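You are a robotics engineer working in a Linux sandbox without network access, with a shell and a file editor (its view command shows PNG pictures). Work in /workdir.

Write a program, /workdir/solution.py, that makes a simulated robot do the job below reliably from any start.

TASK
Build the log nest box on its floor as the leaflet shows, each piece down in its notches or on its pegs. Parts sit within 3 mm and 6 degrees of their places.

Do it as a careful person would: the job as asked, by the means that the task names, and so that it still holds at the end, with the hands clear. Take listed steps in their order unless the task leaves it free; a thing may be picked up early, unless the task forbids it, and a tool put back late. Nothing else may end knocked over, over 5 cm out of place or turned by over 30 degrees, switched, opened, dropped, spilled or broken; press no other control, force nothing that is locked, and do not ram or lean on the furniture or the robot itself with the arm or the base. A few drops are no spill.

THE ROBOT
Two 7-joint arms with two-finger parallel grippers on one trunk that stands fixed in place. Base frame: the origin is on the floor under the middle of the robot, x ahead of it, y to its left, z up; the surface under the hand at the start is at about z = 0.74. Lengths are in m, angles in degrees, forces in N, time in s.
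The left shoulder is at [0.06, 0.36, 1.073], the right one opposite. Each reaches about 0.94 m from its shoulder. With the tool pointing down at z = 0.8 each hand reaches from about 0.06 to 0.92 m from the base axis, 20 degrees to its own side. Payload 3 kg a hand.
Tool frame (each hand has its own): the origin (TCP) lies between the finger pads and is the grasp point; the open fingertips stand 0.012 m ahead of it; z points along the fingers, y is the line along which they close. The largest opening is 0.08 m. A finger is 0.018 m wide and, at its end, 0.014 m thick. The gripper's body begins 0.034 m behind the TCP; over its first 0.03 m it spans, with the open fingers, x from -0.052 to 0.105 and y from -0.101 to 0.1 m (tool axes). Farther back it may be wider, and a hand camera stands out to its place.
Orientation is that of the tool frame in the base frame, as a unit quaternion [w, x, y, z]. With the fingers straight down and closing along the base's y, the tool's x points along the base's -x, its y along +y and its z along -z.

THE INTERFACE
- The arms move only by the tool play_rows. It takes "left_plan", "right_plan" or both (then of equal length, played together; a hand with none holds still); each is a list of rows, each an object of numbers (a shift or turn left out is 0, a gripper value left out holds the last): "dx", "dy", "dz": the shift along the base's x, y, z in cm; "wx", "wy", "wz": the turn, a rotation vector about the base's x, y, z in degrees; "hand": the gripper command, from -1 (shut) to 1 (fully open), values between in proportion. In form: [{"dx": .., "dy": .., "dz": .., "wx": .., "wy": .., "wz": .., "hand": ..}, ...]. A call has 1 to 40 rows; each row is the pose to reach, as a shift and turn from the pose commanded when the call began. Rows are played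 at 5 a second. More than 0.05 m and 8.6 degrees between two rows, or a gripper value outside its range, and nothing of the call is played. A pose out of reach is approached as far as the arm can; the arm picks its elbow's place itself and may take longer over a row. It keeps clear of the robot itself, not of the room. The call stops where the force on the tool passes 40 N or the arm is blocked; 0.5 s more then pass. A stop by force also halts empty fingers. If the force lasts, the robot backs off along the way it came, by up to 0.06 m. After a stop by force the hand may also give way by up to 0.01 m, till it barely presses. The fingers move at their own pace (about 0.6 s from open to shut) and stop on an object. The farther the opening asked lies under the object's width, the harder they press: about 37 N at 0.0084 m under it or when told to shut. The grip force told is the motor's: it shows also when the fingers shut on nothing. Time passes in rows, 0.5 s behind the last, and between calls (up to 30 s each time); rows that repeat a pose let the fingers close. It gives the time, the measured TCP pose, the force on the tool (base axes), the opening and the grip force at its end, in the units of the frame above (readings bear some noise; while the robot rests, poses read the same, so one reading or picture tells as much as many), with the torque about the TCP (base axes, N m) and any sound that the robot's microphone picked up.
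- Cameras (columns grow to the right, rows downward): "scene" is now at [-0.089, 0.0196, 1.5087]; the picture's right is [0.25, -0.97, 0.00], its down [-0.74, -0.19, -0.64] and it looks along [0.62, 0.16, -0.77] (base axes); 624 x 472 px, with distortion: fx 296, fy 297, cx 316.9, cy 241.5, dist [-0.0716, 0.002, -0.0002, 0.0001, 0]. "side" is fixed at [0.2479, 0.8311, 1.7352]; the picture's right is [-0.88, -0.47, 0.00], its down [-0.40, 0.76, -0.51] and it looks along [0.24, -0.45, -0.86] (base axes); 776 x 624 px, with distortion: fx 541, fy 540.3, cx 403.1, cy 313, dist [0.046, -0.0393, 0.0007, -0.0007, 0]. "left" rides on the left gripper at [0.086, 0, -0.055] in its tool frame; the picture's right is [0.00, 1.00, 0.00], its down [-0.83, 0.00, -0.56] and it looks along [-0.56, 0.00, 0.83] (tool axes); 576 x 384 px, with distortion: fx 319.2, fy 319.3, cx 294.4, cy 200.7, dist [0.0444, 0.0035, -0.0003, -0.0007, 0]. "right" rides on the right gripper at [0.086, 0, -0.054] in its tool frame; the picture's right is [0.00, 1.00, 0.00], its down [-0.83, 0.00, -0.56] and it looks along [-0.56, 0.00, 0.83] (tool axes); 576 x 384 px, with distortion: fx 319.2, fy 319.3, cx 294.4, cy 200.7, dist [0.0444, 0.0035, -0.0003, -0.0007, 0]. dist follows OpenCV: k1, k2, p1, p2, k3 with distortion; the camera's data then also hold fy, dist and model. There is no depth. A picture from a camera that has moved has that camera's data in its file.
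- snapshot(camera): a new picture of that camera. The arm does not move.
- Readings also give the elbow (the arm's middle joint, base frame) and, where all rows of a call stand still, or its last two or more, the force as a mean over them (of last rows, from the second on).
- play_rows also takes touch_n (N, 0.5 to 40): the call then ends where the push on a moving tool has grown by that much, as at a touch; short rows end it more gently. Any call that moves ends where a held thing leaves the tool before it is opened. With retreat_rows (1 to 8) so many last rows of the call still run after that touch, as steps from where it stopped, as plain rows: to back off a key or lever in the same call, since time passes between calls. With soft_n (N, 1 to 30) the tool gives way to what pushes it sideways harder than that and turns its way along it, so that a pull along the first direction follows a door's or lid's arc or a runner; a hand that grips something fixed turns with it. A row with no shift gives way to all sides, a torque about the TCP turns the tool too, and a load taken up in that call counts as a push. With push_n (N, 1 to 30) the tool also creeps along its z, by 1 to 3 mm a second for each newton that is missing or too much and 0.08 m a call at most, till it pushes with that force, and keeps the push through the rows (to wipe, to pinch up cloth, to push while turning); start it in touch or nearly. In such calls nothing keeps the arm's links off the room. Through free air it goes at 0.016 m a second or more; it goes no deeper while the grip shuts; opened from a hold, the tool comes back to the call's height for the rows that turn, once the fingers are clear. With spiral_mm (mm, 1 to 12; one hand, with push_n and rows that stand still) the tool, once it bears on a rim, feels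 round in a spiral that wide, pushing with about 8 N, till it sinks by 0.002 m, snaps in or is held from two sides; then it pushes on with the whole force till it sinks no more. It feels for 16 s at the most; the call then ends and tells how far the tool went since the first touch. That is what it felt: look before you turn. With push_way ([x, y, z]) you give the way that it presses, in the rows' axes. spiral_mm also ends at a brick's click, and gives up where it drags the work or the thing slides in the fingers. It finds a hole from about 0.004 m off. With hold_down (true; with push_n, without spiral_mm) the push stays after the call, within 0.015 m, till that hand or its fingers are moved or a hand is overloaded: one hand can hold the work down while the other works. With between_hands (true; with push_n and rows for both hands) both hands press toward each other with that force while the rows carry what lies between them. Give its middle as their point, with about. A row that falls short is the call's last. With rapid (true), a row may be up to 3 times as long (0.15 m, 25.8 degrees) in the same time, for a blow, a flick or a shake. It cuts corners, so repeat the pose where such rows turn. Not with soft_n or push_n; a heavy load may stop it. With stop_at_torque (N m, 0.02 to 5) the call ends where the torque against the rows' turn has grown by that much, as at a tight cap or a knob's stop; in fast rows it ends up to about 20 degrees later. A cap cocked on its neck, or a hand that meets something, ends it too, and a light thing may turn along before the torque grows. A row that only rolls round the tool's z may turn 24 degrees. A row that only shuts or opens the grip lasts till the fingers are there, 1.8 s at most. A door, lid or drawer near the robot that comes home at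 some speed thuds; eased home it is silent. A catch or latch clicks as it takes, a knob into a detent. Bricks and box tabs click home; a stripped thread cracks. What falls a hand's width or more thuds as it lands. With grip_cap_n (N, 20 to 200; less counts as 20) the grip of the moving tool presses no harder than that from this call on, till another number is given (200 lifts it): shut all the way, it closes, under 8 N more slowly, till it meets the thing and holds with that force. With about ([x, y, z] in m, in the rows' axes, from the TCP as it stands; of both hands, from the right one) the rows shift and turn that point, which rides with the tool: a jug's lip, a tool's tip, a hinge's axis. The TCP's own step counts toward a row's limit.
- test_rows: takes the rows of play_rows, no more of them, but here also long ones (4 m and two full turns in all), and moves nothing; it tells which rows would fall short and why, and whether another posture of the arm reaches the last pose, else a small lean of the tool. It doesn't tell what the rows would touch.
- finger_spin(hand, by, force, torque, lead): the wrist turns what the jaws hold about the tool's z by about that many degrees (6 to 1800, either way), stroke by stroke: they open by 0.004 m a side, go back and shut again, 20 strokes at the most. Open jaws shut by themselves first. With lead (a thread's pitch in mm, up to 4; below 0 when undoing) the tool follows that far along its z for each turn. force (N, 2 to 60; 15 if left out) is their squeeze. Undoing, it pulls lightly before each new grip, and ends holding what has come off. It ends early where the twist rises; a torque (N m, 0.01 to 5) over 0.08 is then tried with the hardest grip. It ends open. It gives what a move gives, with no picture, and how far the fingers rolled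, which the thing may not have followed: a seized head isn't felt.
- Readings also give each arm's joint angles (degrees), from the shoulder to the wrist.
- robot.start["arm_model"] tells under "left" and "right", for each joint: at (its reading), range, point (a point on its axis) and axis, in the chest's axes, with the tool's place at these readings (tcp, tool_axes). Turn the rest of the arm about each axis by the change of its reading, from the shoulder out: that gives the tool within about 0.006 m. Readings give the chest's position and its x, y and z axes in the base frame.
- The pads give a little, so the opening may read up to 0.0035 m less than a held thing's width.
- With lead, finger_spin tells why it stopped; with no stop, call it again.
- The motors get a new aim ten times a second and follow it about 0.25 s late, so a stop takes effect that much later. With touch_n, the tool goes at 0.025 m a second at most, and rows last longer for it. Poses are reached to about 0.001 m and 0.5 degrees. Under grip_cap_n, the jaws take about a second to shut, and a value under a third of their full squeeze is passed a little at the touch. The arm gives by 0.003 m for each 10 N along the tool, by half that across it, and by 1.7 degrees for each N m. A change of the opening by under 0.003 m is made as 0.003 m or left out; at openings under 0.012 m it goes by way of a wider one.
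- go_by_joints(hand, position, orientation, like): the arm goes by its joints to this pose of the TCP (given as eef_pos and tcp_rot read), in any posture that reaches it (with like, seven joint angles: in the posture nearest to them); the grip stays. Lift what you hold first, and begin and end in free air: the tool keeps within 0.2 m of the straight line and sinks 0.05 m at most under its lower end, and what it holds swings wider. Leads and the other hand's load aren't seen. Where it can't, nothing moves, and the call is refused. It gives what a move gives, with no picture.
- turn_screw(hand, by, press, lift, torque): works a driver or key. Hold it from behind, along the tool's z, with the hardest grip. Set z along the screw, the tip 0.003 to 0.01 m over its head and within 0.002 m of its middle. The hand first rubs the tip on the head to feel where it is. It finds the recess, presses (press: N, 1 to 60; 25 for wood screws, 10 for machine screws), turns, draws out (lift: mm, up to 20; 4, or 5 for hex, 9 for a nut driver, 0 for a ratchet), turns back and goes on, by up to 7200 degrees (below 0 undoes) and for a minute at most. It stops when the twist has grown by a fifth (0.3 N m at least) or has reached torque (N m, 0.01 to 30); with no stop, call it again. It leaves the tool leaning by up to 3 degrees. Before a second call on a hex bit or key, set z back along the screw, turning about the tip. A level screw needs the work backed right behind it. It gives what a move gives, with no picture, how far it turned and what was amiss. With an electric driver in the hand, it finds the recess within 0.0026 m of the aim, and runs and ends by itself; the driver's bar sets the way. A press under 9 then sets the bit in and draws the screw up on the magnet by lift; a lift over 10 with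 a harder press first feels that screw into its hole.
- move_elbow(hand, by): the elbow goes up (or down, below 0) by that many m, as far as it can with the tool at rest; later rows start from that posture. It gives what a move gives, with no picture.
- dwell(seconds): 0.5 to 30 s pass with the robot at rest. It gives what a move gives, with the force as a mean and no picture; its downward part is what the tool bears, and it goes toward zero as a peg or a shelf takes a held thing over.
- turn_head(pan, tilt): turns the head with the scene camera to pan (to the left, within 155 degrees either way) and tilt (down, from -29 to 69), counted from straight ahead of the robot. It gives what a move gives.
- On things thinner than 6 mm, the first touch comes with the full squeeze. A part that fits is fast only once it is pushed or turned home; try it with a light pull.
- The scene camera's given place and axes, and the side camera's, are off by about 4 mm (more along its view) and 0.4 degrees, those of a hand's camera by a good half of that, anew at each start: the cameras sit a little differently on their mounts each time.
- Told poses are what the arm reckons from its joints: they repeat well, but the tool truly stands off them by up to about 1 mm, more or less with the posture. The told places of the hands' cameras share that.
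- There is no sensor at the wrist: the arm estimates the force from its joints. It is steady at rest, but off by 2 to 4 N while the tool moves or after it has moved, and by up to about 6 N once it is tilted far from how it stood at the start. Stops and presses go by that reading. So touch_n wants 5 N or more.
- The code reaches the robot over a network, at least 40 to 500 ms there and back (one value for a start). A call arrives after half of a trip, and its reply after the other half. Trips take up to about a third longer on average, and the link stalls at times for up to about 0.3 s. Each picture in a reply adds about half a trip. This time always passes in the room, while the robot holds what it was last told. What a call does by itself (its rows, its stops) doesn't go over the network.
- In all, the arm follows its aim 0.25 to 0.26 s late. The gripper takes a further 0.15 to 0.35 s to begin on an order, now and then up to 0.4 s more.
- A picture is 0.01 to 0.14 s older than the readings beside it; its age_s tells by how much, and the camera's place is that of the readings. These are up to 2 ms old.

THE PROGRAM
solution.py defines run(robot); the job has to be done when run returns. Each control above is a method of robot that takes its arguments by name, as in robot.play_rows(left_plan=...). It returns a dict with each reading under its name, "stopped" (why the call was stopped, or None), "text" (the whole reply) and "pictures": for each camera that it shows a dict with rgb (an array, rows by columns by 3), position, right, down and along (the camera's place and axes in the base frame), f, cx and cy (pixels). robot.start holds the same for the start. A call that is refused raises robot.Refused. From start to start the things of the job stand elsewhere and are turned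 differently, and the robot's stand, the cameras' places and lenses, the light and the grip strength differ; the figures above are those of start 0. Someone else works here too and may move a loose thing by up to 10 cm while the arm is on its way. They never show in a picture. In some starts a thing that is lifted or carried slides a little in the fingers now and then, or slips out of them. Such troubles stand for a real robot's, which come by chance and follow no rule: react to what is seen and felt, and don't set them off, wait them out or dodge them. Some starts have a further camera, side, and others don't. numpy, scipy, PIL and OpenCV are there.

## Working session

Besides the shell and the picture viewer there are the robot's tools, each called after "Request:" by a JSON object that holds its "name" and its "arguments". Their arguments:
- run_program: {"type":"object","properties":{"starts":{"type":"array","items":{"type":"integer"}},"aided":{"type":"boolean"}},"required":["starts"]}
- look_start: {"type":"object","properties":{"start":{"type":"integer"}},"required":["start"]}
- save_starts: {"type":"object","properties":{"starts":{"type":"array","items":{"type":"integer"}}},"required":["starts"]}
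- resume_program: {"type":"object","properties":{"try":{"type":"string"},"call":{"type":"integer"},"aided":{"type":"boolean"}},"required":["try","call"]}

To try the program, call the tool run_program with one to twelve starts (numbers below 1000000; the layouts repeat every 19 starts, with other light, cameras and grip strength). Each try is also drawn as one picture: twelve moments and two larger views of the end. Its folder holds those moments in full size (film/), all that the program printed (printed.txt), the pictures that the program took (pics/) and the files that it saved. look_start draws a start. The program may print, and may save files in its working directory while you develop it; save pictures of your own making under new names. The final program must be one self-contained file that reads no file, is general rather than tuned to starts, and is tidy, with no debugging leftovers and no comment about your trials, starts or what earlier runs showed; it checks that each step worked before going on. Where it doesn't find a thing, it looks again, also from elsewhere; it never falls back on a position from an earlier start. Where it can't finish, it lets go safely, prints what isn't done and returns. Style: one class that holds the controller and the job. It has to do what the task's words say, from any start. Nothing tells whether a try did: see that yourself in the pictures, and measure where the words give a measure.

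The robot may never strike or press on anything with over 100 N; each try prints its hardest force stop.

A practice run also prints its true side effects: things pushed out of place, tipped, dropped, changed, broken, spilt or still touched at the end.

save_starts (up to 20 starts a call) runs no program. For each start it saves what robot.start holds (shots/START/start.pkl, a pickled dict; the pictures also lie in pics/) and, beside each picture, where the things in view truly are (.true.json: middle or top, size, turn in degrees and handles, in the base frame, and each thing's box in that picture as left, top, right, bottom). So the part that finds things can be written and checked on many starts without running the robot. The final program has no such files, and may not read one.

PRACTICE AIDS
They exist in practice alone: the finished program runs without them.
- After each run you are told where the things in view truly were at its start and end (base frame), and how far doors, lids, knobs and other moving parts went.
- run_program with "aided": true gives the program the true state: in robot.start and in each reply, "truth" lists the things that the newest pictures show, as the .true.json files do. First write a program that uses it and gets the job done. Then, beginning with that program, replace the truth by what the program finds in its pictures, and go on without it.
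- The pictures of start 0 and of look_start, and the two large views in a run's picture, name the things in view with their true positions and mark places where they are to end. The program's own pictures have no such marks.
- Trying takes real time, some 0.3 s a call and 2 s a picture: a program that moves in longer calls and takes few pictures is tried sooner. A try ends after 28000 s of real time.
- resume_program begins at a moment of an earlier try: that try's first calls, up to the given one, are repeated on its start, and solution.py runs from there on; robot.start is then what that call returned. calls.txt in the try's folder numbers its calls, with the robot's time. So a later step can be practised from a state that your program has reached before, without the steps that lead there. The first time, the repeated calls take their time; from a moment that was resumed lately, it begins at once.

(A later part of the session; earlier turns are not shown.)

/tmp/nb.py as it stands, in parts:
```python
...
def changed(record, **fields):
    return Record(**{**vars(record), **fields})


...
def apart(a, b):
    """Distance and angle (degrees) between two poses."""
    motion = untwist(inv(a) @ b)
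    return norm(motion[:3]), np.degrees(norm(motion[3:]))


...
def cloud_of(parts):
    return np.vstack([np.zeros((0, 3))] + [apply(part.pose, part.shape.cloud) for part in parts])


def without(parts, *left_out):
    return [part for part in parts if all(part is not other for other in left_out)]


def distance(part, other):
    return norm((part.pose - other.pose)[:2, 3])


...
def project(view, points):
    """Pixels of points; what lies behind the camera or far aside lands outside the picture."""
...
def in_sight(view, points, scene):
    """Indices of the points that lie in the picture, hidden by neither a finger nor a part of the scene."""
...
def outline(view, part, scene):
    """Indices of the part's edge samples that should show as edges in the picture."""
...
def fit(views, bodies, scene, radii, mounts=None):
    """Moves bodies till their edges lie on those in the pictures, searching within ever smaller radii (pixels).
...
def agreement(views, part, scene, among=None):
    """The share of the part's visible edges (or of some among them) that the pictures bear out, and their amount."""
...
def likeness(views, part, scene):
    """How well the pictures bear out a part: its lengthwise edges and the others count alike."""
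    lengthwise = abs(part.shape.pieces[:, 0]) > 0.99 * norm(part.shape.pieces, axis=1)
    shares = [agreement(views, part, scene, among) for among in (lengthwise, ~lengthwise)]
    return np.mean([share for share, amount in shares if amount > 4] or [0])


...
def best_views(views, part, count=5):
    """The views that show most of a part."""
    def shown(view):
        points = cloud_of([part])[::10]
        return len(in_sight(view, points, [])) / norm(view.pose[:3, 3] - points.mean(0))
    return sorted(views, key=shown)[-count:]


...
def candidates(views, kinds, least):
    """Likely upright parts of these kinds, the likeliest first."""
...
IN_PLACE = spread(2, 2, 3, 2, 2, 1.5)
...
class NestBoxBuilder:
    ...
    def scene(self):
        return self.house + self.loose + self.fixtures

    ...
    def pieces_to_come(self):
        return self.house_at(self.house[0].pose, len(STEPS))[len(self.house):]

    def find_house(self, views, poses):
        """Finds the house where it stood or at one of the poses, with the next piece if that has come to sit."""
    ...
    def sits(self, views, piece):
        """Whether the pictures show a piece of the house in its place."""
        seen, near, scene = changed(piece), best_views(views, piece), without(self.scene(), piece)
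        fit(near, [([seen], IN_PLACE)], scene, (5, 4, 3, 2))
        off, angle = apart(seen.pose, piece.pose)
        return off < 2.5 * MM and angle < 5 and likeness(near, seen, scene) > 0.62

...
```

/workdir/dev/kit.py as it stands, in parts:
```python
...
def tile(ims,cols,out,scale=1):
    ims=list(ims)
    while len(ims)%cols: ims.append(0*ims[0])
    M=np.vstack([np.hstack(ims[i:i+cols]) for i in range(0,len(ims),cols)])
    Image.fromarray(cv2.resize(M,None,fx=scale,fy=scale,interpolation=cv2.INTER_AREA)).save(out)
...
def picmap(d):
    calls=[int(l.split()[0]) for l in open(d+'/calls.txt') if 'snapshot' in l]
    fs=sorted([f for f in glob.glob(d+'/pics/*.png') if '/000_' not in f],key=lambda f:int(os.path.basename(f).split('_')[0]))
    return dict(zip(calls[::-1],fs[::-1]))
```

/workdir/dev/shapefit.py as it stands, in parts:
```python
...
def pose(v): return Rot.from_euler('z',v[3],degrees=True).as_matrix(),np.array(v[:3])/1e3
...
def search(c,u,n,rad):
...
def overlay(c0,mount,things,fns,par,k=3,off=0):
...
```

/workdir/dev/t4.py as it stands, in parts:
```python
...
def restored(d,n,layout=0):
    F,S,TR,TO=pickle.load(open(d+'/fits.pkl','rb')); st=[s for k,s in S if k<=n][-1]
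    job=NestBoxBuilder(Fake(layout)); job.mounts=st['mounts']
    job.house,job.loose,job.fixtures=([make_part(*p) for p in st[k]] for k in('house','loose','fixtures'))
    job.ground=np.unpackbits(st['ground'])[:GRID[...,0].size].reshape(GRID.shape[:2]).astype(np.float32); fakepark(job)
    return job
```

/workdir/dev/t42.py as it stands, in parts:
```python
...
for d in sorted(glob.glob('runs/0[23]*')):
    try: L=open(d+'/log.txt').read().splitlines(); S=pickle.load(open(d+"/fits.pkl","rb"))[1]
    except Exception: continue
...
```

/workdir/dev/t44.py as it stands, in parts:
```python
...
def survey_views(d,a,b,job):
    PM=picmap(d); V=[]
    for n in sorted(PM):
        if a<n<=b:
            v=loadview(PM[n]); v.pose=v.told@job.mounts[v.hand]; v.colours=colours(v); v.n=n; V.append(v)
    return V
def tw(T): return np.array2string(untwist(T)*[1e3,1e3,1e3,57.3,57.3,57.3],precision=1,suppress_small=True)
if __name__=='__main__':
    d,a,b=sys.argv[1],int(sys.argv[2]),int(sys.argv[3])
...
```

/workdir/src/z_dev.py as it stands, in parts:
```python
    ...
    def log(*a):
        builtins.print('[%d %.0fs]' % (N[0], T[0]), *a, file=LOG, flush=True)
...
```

View /workdir/v/a.png

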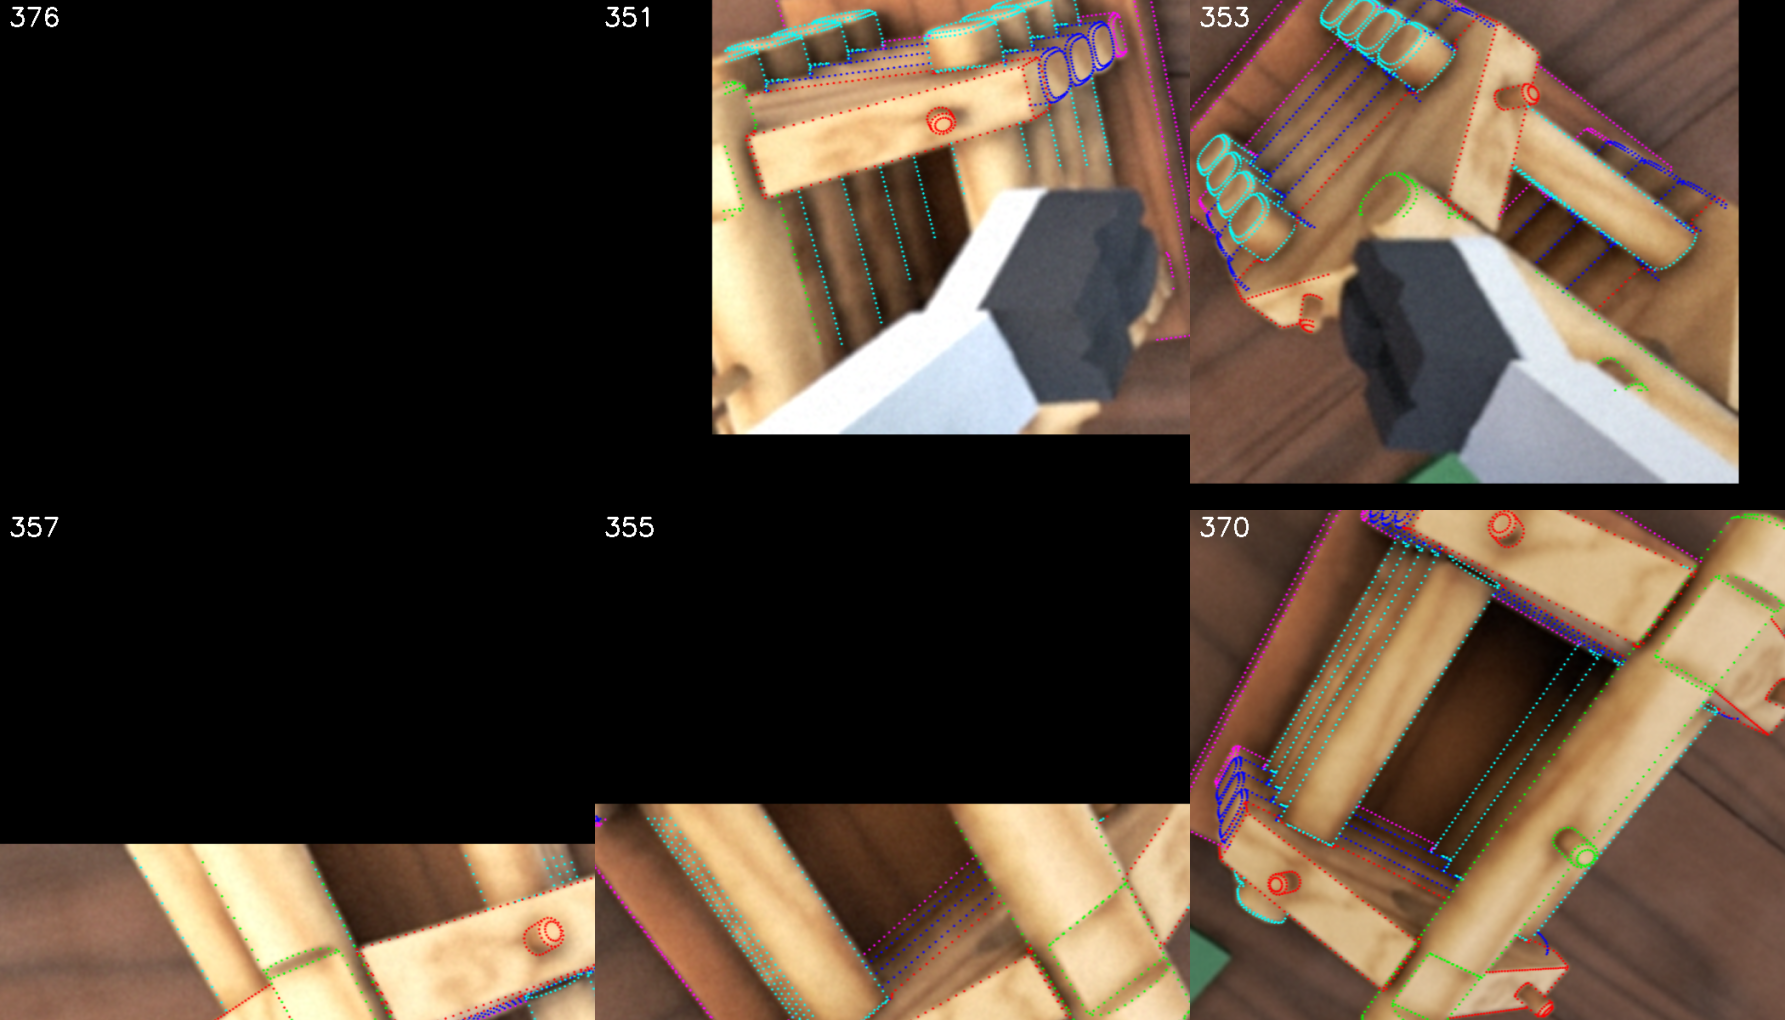

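```bash
cd /workdir; cat > dev/t45.py <<'E'
# statistics of sits() on saved re-surveys
from t44 import *
import re
def hidden_share(views,piece,scene):
    found=total=0
    for v in views:
        for p in scene:
            if distance(p,piece)>0.25: continue
            i=np.setdiff1d(outline(v,p,scene),outline(v,p,scene+[piece]))
            if len(i)<2: continue
            m=np.zeros(len(p.shape.points),bool); m[i]=True
            s,a=agreement([v],p,scene,m); found+=s*max(a,1); total+=a
    return found/max(total,1),total
def stat(V,piece,scene):
    seen,near=changed(piece),best_views(V,piece)
    l0=likeness(near,seen,scene); a0=agreement(near,seen,scene)
    fit(near,[([seen],IN_PLACE)],scene,(5,4,3,2)); off,ang=apart(seen.pose,piece.pose)
    h=hidden_share(near,piece,scene)
    return '%-5s l%.2f>%.2f a%.2f o%.1f/%.1f h%.2f'%(piece.kind[:5],l0,likeness(near,seen,scene),agreement(near,seen,scene)[0],off*1e3,ang,h[0])
if __name__=='__main__':
  for d in sys.argv[1:]:
    if len(glob.glob(d+'/pics/*.png'))<20: continue
    for l in open(d+'/log.txt'):
        m=re.match(r'\[(\d+) .*survey from (\d+) house (\d+)',l)
        if not m or int(m[2])==0 or ('93' in d and int(m[2])>350): continue
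        b,a,cnt=map(int,m.groups())
        job=restored(d,a); V=survey_views(d,a,b,job)[:14]; job.loose=[]; before=len(job.house)-1
        job.sits=lambda *a:False
        try: job.find_house(V,[p.pose for p in candidates(V,['floor'],.45)] if before<3 else [])
        except RuntimeError as e: print(d,a,e); continue
        print(d[5:],a,'%d>%d'%(before,cnt),' | '.join([stat(V,p,without(job.scene(),p)) for p in job.house[1:][-2:]]),'|| NEXT',' '.join(stat(V,p,job.scene()) for p in job.pieces_to_come()[:1]),flush=True)
E
(python dev/t45.py runs/030_* runs/034_* > /tmp/s1.txt &  python dev/t45.py runs/042_* runs/043_* > /tmp/s2.txt; wait); cat /tmp/s1.txt /tmp/s2.txt
```

```text
030_start49 187 9>9 short l0.75>0.77 a0.77 o0.8/0.5 h0.31 | long  l0.82>0.83 a0.84 o0.6/0.7 h0.18 || NEXT long  l0.40>0.52 a0.52 o14.0/0.3 h0.84
030_start56 373 18>18 ridge l0.78>0.77 a0.77 o0.3/1.5 h0.18 | roof  l0.81>0.79 a0.83 o0.6/0.1 h0.13 || NEXT roof  l0.23>0.28 a0.30 o1.8/0.5 h0.67
030_start56 403 18>18 ridge l0.82>0.82 a0.83 o0.4/1.2 h0.28 | roof  l0.83>0.83 a0.86 o0.5/0.1 h0.13 || NEXT roof  l0.24>0.37 a0.39 o1.5/4.9 h0.68
030_start56 433 18>18 ridge l0.76>0.76 a0.76 o0.3/0.6 h0.20 | roof  l0.80>0.80 a0.84 o0.5/0.1 h0.19 || NEXT roof  l0.21>0.44 a0.48 o4.1/3.2 h0.69
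030_start56 463 18>18 ridge l0.75>0.75 a0.75 o0.7/1.1 h0.16 | roof  l0.79>0.78 a0.80 o1.2/0.3 h0.13 || NEXT roof  l0.22>0.30 a0.32 o1.7/0.2 h0.68
030_start56 494 18>18 ridge l0.82>0.83 a0.83 o0.4/0.7 h0.29 | roof  l0.83>0.84 a0.87 o0.6/0.0 h0.14 || NEXT roof  l0.26>0.36 a0.38 o1.2/4.3 h0.68
030_start56 524 18>18 ridge l0.76>0.77 a0.77 o0.5/0.8 h0.23 | roof  l0.78>0.79 a0.84 o0.9/0.1 h0.21 || NEXT roof  l0.22>0.40 a0.44 o3.6/2.4 h0.68
030_start56 554 18>18 ridge l0.78>0.79 a0.79 o0.4/0.9 h0.15 | roof  l0.82>0.77 a0.80 o0.8/0.2 h0.14 || NEXT roof  l0.23>0.30 a0.31 o2.2/0.5 h0.68
030_start57 60 1>1 long  l0.80>0.81 a0.82 o0.6/0.7 h0.33 || NEXT long  l0.24>0.32 a0.31 o3.1/1.1 h0.84
030_start57 155 4>4 short l0.81>0.80 a0.80 o0.3/0.8 h0.24 | short l0.81>0.80 a0.80 o0.6/1.0 h0.33 || NEXT long  l0.37>0.57 a0.57 o8.3/1.8 h0.85
030_start58 61 1>1 long  l0.73>0.74 a0.74 o0.9/0.3 h0.27 || NEXT long  l0.18>0.39 a0.40 o9.2/0.1 h0.85
030_start58 99 1>1 long  l0.78>0.78 a0.78 o0.3/0.3 h0.23 || NEXT long  l0.25>0.30 a0.29 o4.3/3.4 h0.88
030_start58 364 15>15 long  l0.79>0.79 a0.80 o0.4/0.3 h0.24 | gable l0.75>0.76 a0.80 o0.5/0.2 h0.24 || NEXT gable l0.34>0.34 a0.34 o1.5/2.7 h0.85
030_start58 463 18>18 ridge l0.82>0.81 a0.80 o0.7/0.4 h0.22 | roof  l0.78>0.80 a0.80 o1.5/0.6 h0.11 || NEXT roof  l0.26>0.31 a0.32 o1.9/5.1 h0.77
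030_start59 67 1>1 long  l0.84>0.84 a0.85 o0.3/0.3 h0.39 || NEXT long  l0.29>0.36 a0.39 o1.9/3.1 h0.47
030_start59 235 8>8 short l0.83>0.85 a0.85 o0.3/0.6 h0.31 | short l0.83>0.82 a0.83 o0.2/0.5 h0.22 || NEXT long  l0.36>0.57 a0.58 o8.0/0.8 h0.86
030_start60 61 1>1 long  l0.87>0.87 a0.88 o0.3/0.3 h0.37 || NEXT long  l0.33>0.33 a0.34 o2.1/1.5 h0.83
030_start60 99 1>1 long  l0.84>0.84 a0.84 o0.5/0.5 h0.31 || NEXT long  l0.29>0.33 a0.32 o3.0/1.0 h0.85
030_start61 91 3>3 long  l0.79>0.79 a0.78 o0.3/0.3 h0.37 | short l0.82>0.85 a0.85 o0.5/0.3 h0.31 || NEXT short l0.33>0.53 a0.53 o9.6/1.3 h0.90
030_start61 250 10>10 long  l0.82>0.81 a0.83 o0.3/0.5 h0.27 | long  l0.82>0.82 a0.82 o0.2/0.5 h0.22 || NEXT short l0.31>0.43 a0.43 o8.7/2.4 h0.89
030_start61 292 10>10 long  l0.83>0.83 a0.84 o0.4/0.4 h0.21 | long  l0.81>0.80 a0.81 o0.2/0.6 h0.20 || NEXT short l0.27>0.46 a0.47 o7.9/4.2 h0.89
030_start61 341 10>10 long  l0.82>0.83 a0.84 o0.3/1.0 h0.23 | long  l0.80>0.80 a0.81 o0.3/1.0 h0.19 || NEXT short l0.31>0.41 a0.41 o4.5/0.6 h0.89
030_start61 398 11>11 long  l0.80>0.81 a0.82 o0.8/0.5 h0.28 | short l0.82>0.82 a0.82 o0.7/0.5 h0.24 || NEXT short l0.33>0.43 a0.43 o4.8/1.1 h0.89
030_start61 433 11>11 long  l0.78>0.79 a0.79 o0.5/0.2 h0.25 | short l0.81>0.83 a0.84 o0.5/0.6 h0.22 || NEXT short l0.32>0.51 a0.51 o7.5/1.2 h0.87
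030_start61 467 11>11 long  l0.79>0.81 a0.81 o0.7/0.6 h0.27 | short l0.82>0.85 a0.86 o0.6/0.6 h0.20 || NEXT short l0.31>0.53 a0.54 o4.8/0.9 h0.82
030_start61 502 11>11 long  l0.82>0.83 a0.83 o0.6/0.2 h0.29 | short l0.82>0.83 a0.84 o0.5/0.7 h0.26 || NEXT short l0.33>0.41 a0.42 o3.7/1.3 h0.89
030_start61 536 11>11 long  l0.81>0.81 a0.81 o0.4/0.6 h0.24 | short l0.81>0.82 a0.83 o0.7/0.6 h0.21 || NEXT short l0.34>0.56 a0.56 o7.7/2.0 h0.87
030_start61 568 11>11 long  l0.77>0.79 a0.79 o0.6/0.3 h0.26 | short l0.81>0.85 a0.86 o0.4/0.8 h0.19 || NEXT short l0.31>0.49 a0.49 o4.9/0.8 h0.80
030_start61 608 11>11 long  l0.81>0.81 a0.81 o0.7/0.1 h0.28 | short l0.83>0.82 a0.83 o0.4/0.7 h0.29 || NEXT short l0.32>0.40 a0.40 o5.5/1.8 h0.89
034_start63 75 2>2 long  l0.86>0.86 a0.87 o0.3/1.3 h0.33 | long  l0.86>0.86 a0.87 o0.1/0.3 h0.34 || NEXT short l0.42>0.52 a0.52 o5.9/1.2 h0.88
034_start64 45 0>0  || NEXT long  l0.28>0.29 a0.28 o0.7/0.7 h0.81
034_start65 399 19>19 roof  l0.89>0.88 a0.87 o0.4/0.1 h0.09 | roof  l0.75>0.84 a0.83 o1.5/0.7 h0.08 || NEXT chimn l0.11>0.38 a0.38 o3.1/1.1 h0.84
034_start67 216 11>11 long  l0.83>0.83 a0.83 o0.2/0.2 h0.25 | short l0.79>0.79 a0.79 o0.4/0.1 h0.23 || NEXT short l0.30>0.37 a0.37 o5.7/1.2 h0.88
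034_start68 45 0>0  || NEXT long  l0.24>0.28 a0.28 o6.5/0.4 h0.79
034_start68 174 6>6 long  l0.82>0.81 a0.82 o0.5/1.9 h0.18 | long  l0.81>0.82 a0.84 o0.3/0.2 h0.22 || NEXT short l0.31>0.45 a0.45 o5.0/0.8 h0.80
034_start69 173 8>8 short l0.80>0.81 a0.82 o0.3/1.2 h0.24 | short l0.83>0.82 a0.82 o0.5/0.6 h0.26 || NEXT long  l0.34>0.57 a0.56 o8.6/1.3 h0.93
034_start69 211 8>8 short l0.84>0.84 a0.84 o0.5/1.3 h0.23 | short l0.79>0.80 a0.80 o0.3/0.4 h0.27 || NEXT long  l0.33>0.55 a0.55 o6.4/0.8 h0.86
034_start71 255 13>13 short l0.88>0.88 a0.88 o0.7/0.5 h0.41 | long  l0.84>0.84 a0.86 o0.3/1.8 h0.28 || NEXT long  l0.51>0.58 a0.60 o9.1/1.4 h0.93
034_start71 400 18>18 ridge l0.87>0.88 a0.89 o0.5/1.8 h0.18 | roof  l0.85>0.86 a0.88 o0.8/0.1 h0.14 || NEXT roof  l0.23>0.32 a0.35 o1.6/5.0 h0.83
034_start72 89 3>3 long  l0.85>0.85 a0.86 o0.1/0.3 h0.34 | short l0.86>0.87 a0.87 o0.3/0.5 h0.33 || NEXT short l0.39>0.52 a0.52 o6.6/2.3 h0.89
034_start75 60 1>1 long  l0.87>0.88 a0.88 o0.4/0.4 h0.29 || NEXT long  l0.32>0.33 a0.33 o2.2/0.5 h0.84
034_start75 217 7>7 long  l0.84>0.85 a0.85 o0.2/0.4 h0.23 | short l0.82>0.81 a0.83 o0.1/0.7 h0.24 || NEXT short l0.35>0.37 a0.37 o3.7/0.8 h0.90
034_start75 343 11>11 long  l0.81>0.81 a0.82 o0.5/0.4 h0.24 | short l0.83>0.84 a0.85 o0.4/0.4 h0.29 || NEXT short l0.28>0.36 a0.36 o4.0/0.9 h0.86
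034_start75 445 13>13 short l0.85>0.85 a0.85 o0.3/0.2 h0.17 | long  l0.78>0.77 a0.78 o0.2/0.2 h0.22 || NEXT long  l0.30>0.35 a0.35 o3.5/0.2 h0.81
034_start75 479 13>13 short l0.86>0.86 a0.86 o0.4/0.4 h0.22 | long  l0.73>0.74 a0.75 o0.3/0.5 h0.22 || NEXT long  l0.35>0.44 a0.44 o6.0/3.3 h0.84
042_start12345 45 0>0  || NEXT long  l0.21>0.26 a0.26 o5.3/1.7 h0.90
042_start12345 380 16>16 gable l0.90>0.93 a0.92 o0.3/0.4 h0.29 | gable l0.83>0.82 a0.86 o0.4/0.4 h0.24 || NEXT ridge l0.31>0.36 a0.36 o2.2/0.9 h0.81
042_start12345 448 17>17 gable l0.78>0.78 a0.86 o0.4/0.2 h0.21 | ridge l0.83>0.89 a0.90 o0.8/0.3 h0.21 || NEXT roof  l0.27>0.34 a0.36 o3.5/1.4 h0.77
042_start12345 503 18>18 ridge l0.91>0.90 a0.91 o0.3/0.8 h0.21 | roof  l0.90>0.86 a0.82 o0.7/0.3 h0.16 || NEXT roof  l0.23>0.35 a0.39 o1.6/4.2 h0.84
042_start73 214 10>10 long  l0.74>0.74 a0.75 o0.4/0.4 h0.21 | long  l0.74>0.77 a0.78 o0.9/1.2 h0.18 || NEXT short l0.34>0.41 a0.41 o1.0/2.0 h0.80
042_start73 291 12>12 short l0.75>0.78 a0.78 o0.2/0.6 h0.20 | short l0.72>0.74 a0.74 o0.3/1.8 h0.16 || NEXT long  l0.26>0.43 a0.43 o5.3/1.7 h0.74
042_start74 58 0>0  || NEXT long  l0.32>0.37 a0.38 o1.8/1.8 h0.79
042_start76 244 11>11 long  l0.86>0.84 a0.84 o0.4/0.3 h0.35 | short l0.84>0.88 a0.88 o0.2/1.1 h0.25 || NEXT short l0.35>0.46 a0.45 o7.5/0.7 h0.82
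042_start777777 92 3>3 long  l0.84>0.84 a0.83 o0.3/0.9 h0.32 | short l0.82>0.82 a0.83 o0.4/0.4 h0.23 || NEXT short l0.41>0.58 a0.58 o6.1/1.0 h0.90
042_start78 93 3>3 long  l0.76>0.75 a0.78 o0.4/1.7 h0.32 | short l0.80>0.80 a0.81 o0.3/0.5 h0.28 || NEXT short l0.34>0.54 a0.53 o12.3/1.2 h0.84
042_start78 329 12>12 short l0.79>0.80 a0.80 o0.3/0.8 h0.21 | short l0.79>0.80 a0.80 o0.3/2.2 h0.17 || NEXT long  l0.30>0.34 a0.34 o3.6/0.6 h0.78
042_start79 139 5>5 short l0.84>0.84 a0.85 o0.7/0.5 h0.30 | long  l0.79>0.79 a0.80 o1.2/0.2 h0.26 || NEXT long  l0.42>0.52 a0.52 o4.0/0.5 h0.88
042_start80 87 2>2 long  l0.83>0.83 a0.84 o0.4/0.8 h0.31 | long  l0.73>0.72 a0.72 o0.4/0.2 h0.27 || NEXT short l0.42>0.50 a0.50 o6.1/0.5 h0.85
042_start89 260 12>12 short l0.82>0.82 a0.83 o0.4/0.6 h0.33 | short l0.81>0.82 a0.82 o0.6/0.5 h0.27 || NEXT long  l0.35>0.52 a0.53 o5.8/1.2 h0.87
042_start89 315 13>13 short l0.80>0.80 a0.80 o0.4/0.5 h0.35 | long  l0.82>0.81 a0.81 o0.5/0.2 h0.26 || NEXT long  l0.31>0.44 a0.46 o2.9/0.5 h0.86
043_start82 60 1>1 long  l0.82>0.82 a0.82 o0.5/0.3 h0.36 || NEXT long  l0.26>0.26 a0.26 o1.5/1.2 h0.82
043_start82 128 3>3 long  l0.78>0.77 a0.76 o0.3/0.3 h0.39 | short l0.76>0.77 a0.77 o0.3/0.7 h0.23 || NEXT short l0.28>0.40 a0.41 o2.0/3.1 h0.46
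043_start82 167 3>3 long  l0.78>0.78 a0.78 o0.8/0.8 h0.32 | short l0.83>0.82 a0.83 o0.5/0.4 h0.27 || NEXT short l0.40>0.54 a0.54 o6.2/1.0 h0.88
043_start82 376 12>12 short l0.78>0.80 a0.80 o0.7/1.0 h0.26 | short l0.79>0.82 a0.82 o0.4/1.1 h0.23 || NEXT long  l0.33>0.50 a0.50 o5.8/2.7 h0.86
043_start83 77 2>2 long  l0.80>0.85 a0.85 o0.3/1.4 h0.27 | long  l0.88>0.88 a0.90 o0.7/0.2 h0.46 || NEXT short l0.38>0.57 a0.57 o7.1/1.7 h0.84
043_start84 103 3>3 long  l0.86>0.87 a0.87 o0.2/0.2 h0.42 | short l0.85>0.86 a0.86 o0.7/0.3 h0.33 || NEXT short l0.48>0.58 a0.58 o7.0/1.3 h0.90
043_start84 309 12>12 short l0.86>0.85 a0.86 o0.3/1.1 h0.25 | short l0.85>0.86 a0.86 o0.4/0.7 h0.32 || NEXT long  l0.42>0.49 a0.49 o3.9/0.8 h0.92
043_start84 354 12>12 short l0.83>0.87 a0.87 o0.5/0.8 h0.33 | short l0.84>0.84 a0.86 o0.6/1.9 h0.31 || NEXT long  l0.34>0.49 a0.48 o5.3/1.6 h0.83
043_start85 120 5>5 short l0.75>0.75 a0.75 o0.6/0.5 h0.36 | long  l0.82>0.83 a0.83 o0.3/0.5 h0.28 || NEXT long  l0.41>0.54 a0.54 o2.2/2.5 h0.91
043_start86 110 4>4 short l0.76>0.77 a0.77 o0.5/0.7 h0.19 | short l0.75>0.75 a0.76 o0.2/0.1 h0.25 || NEXT long  l0.34>0.46 a0.46 o6.1/2.4 h0.87
043_start86 332 14>14 long  l0.66>0.66 a0.67 o0.2/0.5 h0.23 | long  l0.64>0.67 a0.67 o0.6/0.6 h0.19 || NEXT gable l0.31>0.43 a0.42 o2.4/2.0 h0.28
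043_start86 387 14>15 long  l0.65>0.66 a0.66 o0.4/0.2 h0.26 | long  l0.63>0.64 a0.63 o0.4/0.5 h0.29 || NEXT gable l0.77>0.75 a0.77 o0.4/0.4 h0.24
043_start88 45 0>0  || NEXT long  l0.29>0.41 a0.40 o4.7/2.2 h0.86
043_start90 95 3>3 long  l0.87>0.88 a0.89 o0.4/0.0 h0.34 | short l0.92>0.92 a0.92 o0.3/0.3 h0.39 || NEXT short l0.45>0.52 a0.53 o3.7/1.3 h0.92
043_start90 267 10>10 long  l0.77>0.77 a0.77 o0.5/0.3 h0.25 | long  l0.86>0.89 a0.90 o0.4/0.3 h0.43 || NEXT short l0.41>0.51 a0.51 o5.0/2.0 h0.88
043_start90 308 10>10 long  l0.82>0.82 a0.82 o0.5/0.4 h0.23 | long  l0.87>0.87 a0.89 o0.4/0.9 h0.21 || NEXT short l0.46>0.58 a0.58 o6.4/0.7 h0.89
043_start90 421 12>12 short l0.93>0.91 a0.91 o0.3/0.6 h0.33 | short l0.92>0.87 a0.87 o0.8/0.3 h0.32 || NEXT long  l0.32>0.60 a0.61 o5.4/1.5 h0.85
043_start90 460 12>12 short l0.91>0.90 a0.90 o0.6/0.5 h0.32 | short l0.85>0.84 a0.84 o0.8/0.4 h0.28 || NEXT long  l0.34>0.43 a0.44 o6.9/0.8 h0.85
043_start90 499 12>12 short l0.91>0.89 a0.90 o0.6/0.4 h0.35 | short l0.81>0.81 a0.80 o0.6/0.7 h0.23 || NEXT long  l0.35>0.42 a0.44 o6.7/1.9 h0.85
043_start92 48 0>0  || NEXT long  l0.24>0.28 a0.28 o4.9/0.6 h0.86
043_start93 347 17>15 gable l0.62>0.56 a0.72 o0.5/0.2 h0.16 | ridge l0.77>0.79 a0.79 o0.3/0.4 h0.19 || NEXT roof  l0.19>0.36 a0.38 o3.8/5.3 h0.64
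043_start94 244 11>11 long  l0.83>0.85 a0.85 o0.5/0.6 h0.22 | short l0.82>0.82 a0.83 o0.6/1.3 h0.28 || NEXT short l0.27>0.32 a0.32 o3.8/0.9 h0.85
043_start94 283 11>11 long  l0.81>0.82 a0.82 o0.5/1.1 h0.25 | short l0.84>0.84 a0.84 o0.6/0.8 h0.32 || NEXT short l0.30>0.41 a0.41 o7.8/1.4 h0.85
043_start94 486 18>18 ridge l0.80>0.79 a0.78 o0.8/0.1 h0.21 | roof  l0.87>0.88 a0.90 o1.2/0.2 h0.14 || NEXT roof  l0.24>0.31 a0.33 o2.5/1.7 h0.75
```

```bash
cd /workdir; awk -F'[][ ]' '$2>=316 && $2<=432' runs/043_start86/log.txt | cut -c1-200 | head -60; cat > dev/t46.py <<'E'
from t44 import *
d,a,b=sys.argv[1],int(sys.argv[2]),int(sys.argv[3])
job=restored(d,a); V=survey_views(d,a,b,job); job.loose=[]; job.sits=lambda*a:False
job.find_house(V[:14],[]); piece=job.pieces_to_come()[0]; ims=[]
def vis(v): return len(in_sight(v,cloud_of([piece])[::10],[]))/norm(v.pose[:3,3]-piece.pose[:3,3])**.3
for v in sorted(V,key=vis)[-6:]:
    im=overlay(v,job.house+[piece],3); c=project(v,piece.pose[:3,3])*3
    M=np.float32([[1,0,350-c[0]],[0,1,300-c[1]]]); im=cv2.warpAffine(im,M,(700,600)); cv2.putText(im,str(v.n),(10,30),0,1,(255,255,255),2); ims.append(im)
tile(ims,3,'v/a.png',0.85)
E
python dev/t46.py runs/043_start86 332 368
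```

```text
[317 698s] UNWIND left [-20.2, -21.0, -19.9, 135.8, -6.0, 80.1, 6.1]
[318 698s] == step 15 build_in right gable [ 0.527 -0.36 ] -> [0.646 0.113] cost 6.9 open 38 grip [ 0.  0. 51.  0.  0.  0.] 0s
[320 702s]    fit gable [-0.2 -0.1  0.1 -0.   0.   0. ] like 0.93 agr 0.88 amt 206 
[326 717s]    search gable [ 0.7 -1.3 -2.   0.3  0.9  0.9] agr 0.78
[326 717s]    fit floor [-0.3  0.6  0.1  0.   0.   0.3] like 0.63 agr 0.68 amt 767 
[328 719s]    search gable [ 1.3 -0.8 -1.3  0.1  0.4  1.2] agr 0.79
[328 719s]    fit floor [-0.  -0.3  0.2  0.   0.  -0. ] like 0.64 agr 0.63 amt 772 
[329 723s]    lower short 2.28 dF [ 0.3 -3.9  5.3] w 0.0218 err [ 0.7 -0.6  2.3 -0.6 -0.3 -0.3]
[332 728s]    fit floor [-0.4  0.1 -0.   0.1  0.   0.1] like 0.78 agr 0.69 amt 951 
[332 728s]    fit gable [ 1.2  1.2  2.1 -0.3 -0.5 -0.2] like 0.43 agr 0.41 amt 226 
[332 728s] PRINT Piece 15: the gable does not sit in its place.
[364 806s] UNWIND right [-20.6, -21.0, -19.6, 135.8, -5.9, 80.2, 6.0]
[368 839s] survey from 332 house 14 {'chimney': 1, 'gable': 1, 'roof': 2, 'ridge': 1} [0.84 0.87 0.88 0.88] 81s
[370 866s] == step 15 build_in right gable [ 0.79  -0.367] -> [0.646 0.113] cost 7.2 open 38 grip [ 0.  0. 51.  0.  0.  0.] 0s
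[372 871s]    fit gable [ 0.   0.2  0.2 -0.   0.  -0. ] like 0.90 agr 0.83 amt 206 
[378 886s]    search gable [-1.8 -1.3 -1.8  0.7  1.9  0.7] agr 0.73
[378 886s]    fit floor [-0.5  0.2  0.   0.   0.  -0. ] like 0.54 agr 0.66 amt 772 
[379 888s] STOP right stopped in row 3 (right hand): the force on the tool passed its limit at 46 N (the readings are from after the stop); the commanded pose is now the measured one [0.65, 0.1125, 0.
[379 888s] PRINT Piece 15: the right hand did not get where it should.
[382 892s]    search gable [ 5.5 -0.1 -0.1 -0.  -4.6  0.2] agr 0.81
[384 898s]    lower short -0.48 dF [-1.  -2.   0.5] w 0.0221 err [ 0.1 -0.2 -0.5 -0.1  0.1 -0.4]
[387 902s]    fit gable [-0.3 -0.6  0.  -0.   0.  -0.6] like 0.93 agr 0.88 amt 222 
[417 944s] survey from 387 house 15 {'roof': 2, 'gable': 1, 'chimney': 1, 'ridge': 1} [0.8  0.83 0.87 0.88] 11s
[418 944s] == step 16 build_in right gable [ 0.6   -0.149] -> [0.515 0.12 ] cost 5.9 open 38 grip [ 0.  0. 51.  0.  0.  0.] 0s
[420 959s]    fit gable [ 0.5 -0.  -0.1 -0.   0.  -0. ] like 0.91 agr 0.84 amt 207 
[426 973s]    search gable [-1.1 -0.5  0.4  1.1 -0.9  0.5] agr 0.81
[426 973s]    fit floor [-0.3  0.1  0.4  0.1 -0.  -0.2] like 0.82 agr 0.64 amt 770 
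[428 975s]    search gable [-1.3 -0.4  1.4  1.  -0.9  0.3] agr 0.79
[428 975s]    fit floor [-0.3  0.1  0.8  0.1 -0.   0.1] like 0.59 agr 0.62 amt 785 
[429 979s]    lower short 1.52 dF [-0.6 -0.4  2.9] w 0.0216 err [ 0.   0.3  1.5  0.2 -0.1  0.3]
[432 983s]    fit floor [ 0.4  0.  -0.6  0.1 -0.  -0.2] like 0.80 agr 0.66 amt 972 
[432 983s]    fit gable [ 1.   0.1 -1.4 -0.  -0.3 -0.2] like 0.89 agr 0.82 amt 209 
```

View /workdir/v/a.png

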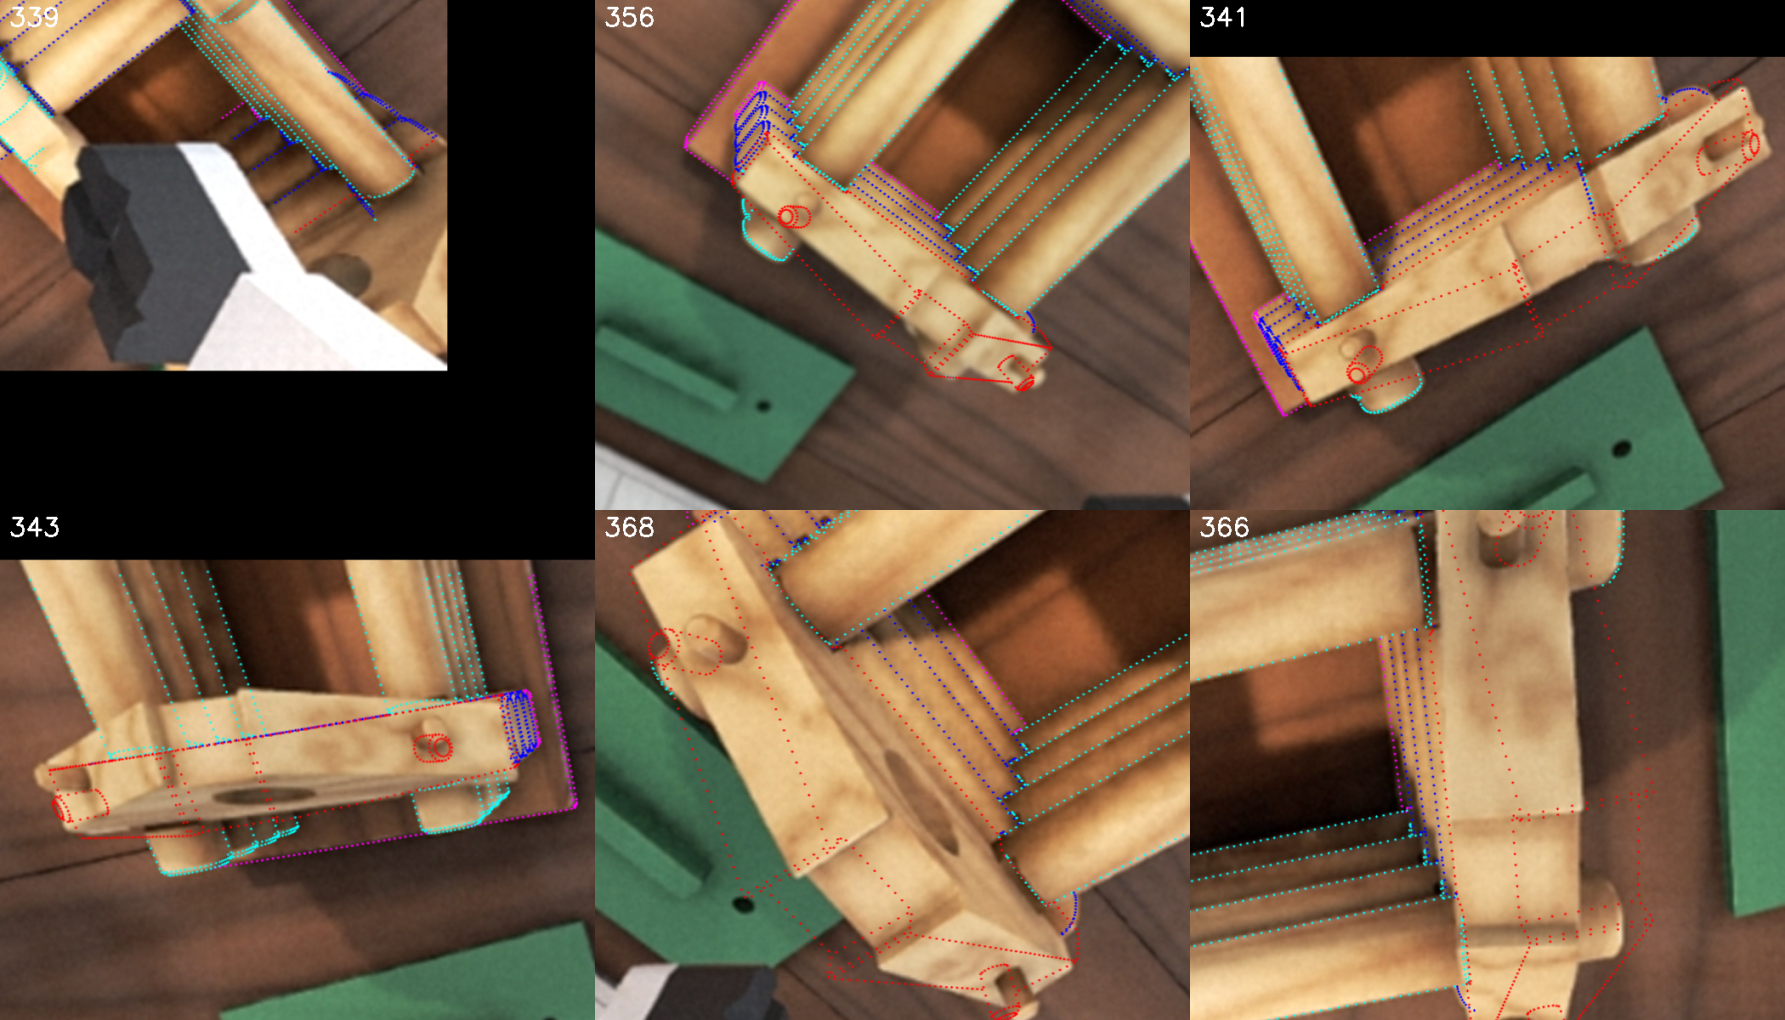

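```bash
cd /workdir; cat > dev/t47.py <<'E'
# last shortfall before release against the fit after release
import sys,re,numpy as np,collections
R=collections.defaultdict(list)
for d in sys.argv[1:]:
    L=open(d+'/log.txt').read().splitlines(); kind=None; low=None
    for l in L:
        if m:=re.search(r'== step \d+ (\w+) \w+ ([a-z ]+) \[',l): kind=m[2] if m[1]=='build_in' else None; low=None; stop=False
        elif 'STOP' in l: stop=True
        elif 'search' in l: stop=False
        elif m:=re.search(r'lower short (\S+) dF \[(.*?)\]',l): low=(float(m[1]),np.array(m[2].split(),float),stop)
        elif kind and low and (m:=re.search(r'fit %s \[(.*?)\] like (\S+)'%kind,l)):
            R[kind].append((low[0],low[1][2],low[2],*np.array(m[1].split(),float),float(m[2]),d[5:],l.split()[0])); low=None
for k,r in R.items():
    A=np.array([x[:10] for x in r],float)
    print(k,len(r),'short pct',np.percentile(A[:,0],[1,10,50,90,97,100]).round(1),'stop %.2f'%A[:,2].mean(),'dFz',np.percentile(A[:,1],[10,50,90]).round(1),'like',np.percentile(A[:,9],[0,1,5,50]).round(2),'|roll|',np.percentile(abs(A[:,6]),[50,95,100]).round(1),'dz',np.percentile(A[:,5],[1,50,99]).round(1))
    if k=='gable':
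        for x in sorted(r,key=lambda x:-x[0])[:12]: print('    ',x[0],x[1],x[2],np.array(x[3:10]),*x[10:])
E
python dev/t47.py runs/03[04]_* runs/04[23]_*
```

```text
long log 337 short pct [-0.2  0.2  0.7  1.2  1.6  2.6] stop 0.06 dFz [0.4 2.5 4.2] like [0.42 0.71 0.74 0.81] |roll| [0.2 0.7 1.1] dz [-0.3  2.1  3.7]
short log 254 short pct [-0.2  0.2  0.6  1.2  1.4  2.1] stop 0.04 dFz [0.5 2.2 4.2] like [0.32 0.74 0.77 0.84] |roll| [0.3 0.7 1.2] dz [-0.1  1.9  3.3]
gable 83 short pct [-0.9 -0.5  0.   0.6  1.9  2.9] stop 0.02 dFz [-0.4  0.8  2.6] like [0.43 0.75 0.85 0.9 ] |roll| [0.1 0.2 0.3] dz [-1.6 -0.5  0.9]
     2.91 -0.7 True [ 1.4  -0.1  -0.5  -0.1  -0.2   0.2   0.89] 043_start90 [580
     2.87 1.5 True [ 1.3  -0.1  -1.1   0.1  -0.1   0.3   0.88] 043_start87 [299
     2.28 5.3 False [ 1.2   1.2   2.1  -0.3  -0.5  -0.2   0.43] 043_start86 [332
     1.52 2.9 False [ 1.    0.1  -1.4  -0.   -0.3  -0.2   0.89] 043_start86 [432
     0.9 1.4 False [-0.3  0.4  0.2 -0.  -0.1  0.2  0.9] 034_start63 [340
     0.75 0.2 False [-0.2  -0.7   0.6   0.    0.1   0.1   0.88] 034_start71 [358
     0.72 0.2 False [ 0.3  -0.4   0.6  -0.    0.   -0.7   0.94] 042_start500 [320
     0.71 0.2 False [ 0.    0.5  -0.3  -0.1  -0.1   0.2   0.92] 034_start66 [296
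     0.63 2.6 False [ 0.8  -0.7  -0.4  -0.   -0.1  -0.1   0.94] 030_start58 [354
     0.59 0.0 False [ 0.6   0.8  -0.9   0.    0.1   0.6   0.87] 034_start72 [316
     0.49 1.6 False [ 0.5   0.6  -1.2   0.1  -0.4   0.3   0.88] 043_start92 [354
     0.47 0.3 False [ 1.    0.2   0.1  -0.1  -0.5   0.    0.85] 042_start89 [396
ridge 41 short pct [0.5 0.7 1.1 1.7 1.8 2.1] stop 0.00 dFz [2.4 4.1 5.6] like [0.65 0.65 0.73 0.84] |roll| [0.2 0.4 0.5] dz [0.3 1.4 3.7]
roof 79 short pct [-0.1  0.3  0.9  1.3  2.2  2.7] stop 0.03 dFz [0.6 2.4 4. ] like [0.8  0.81 0.82 0.87] |roll| [0.1 0.3 0.9] dz [-0.5  0.5  2.5]
chimney 40 short pct [-0.6 -0.4  0.1 10.2 11.4 12. ] stop 0.12 dFz [-0.6  0.8  2.9] like [0.73 0.73 0.74 0.82] |roll| [0.1 0.4 0.6] dz [-1.1 -0.4  0.5]
```

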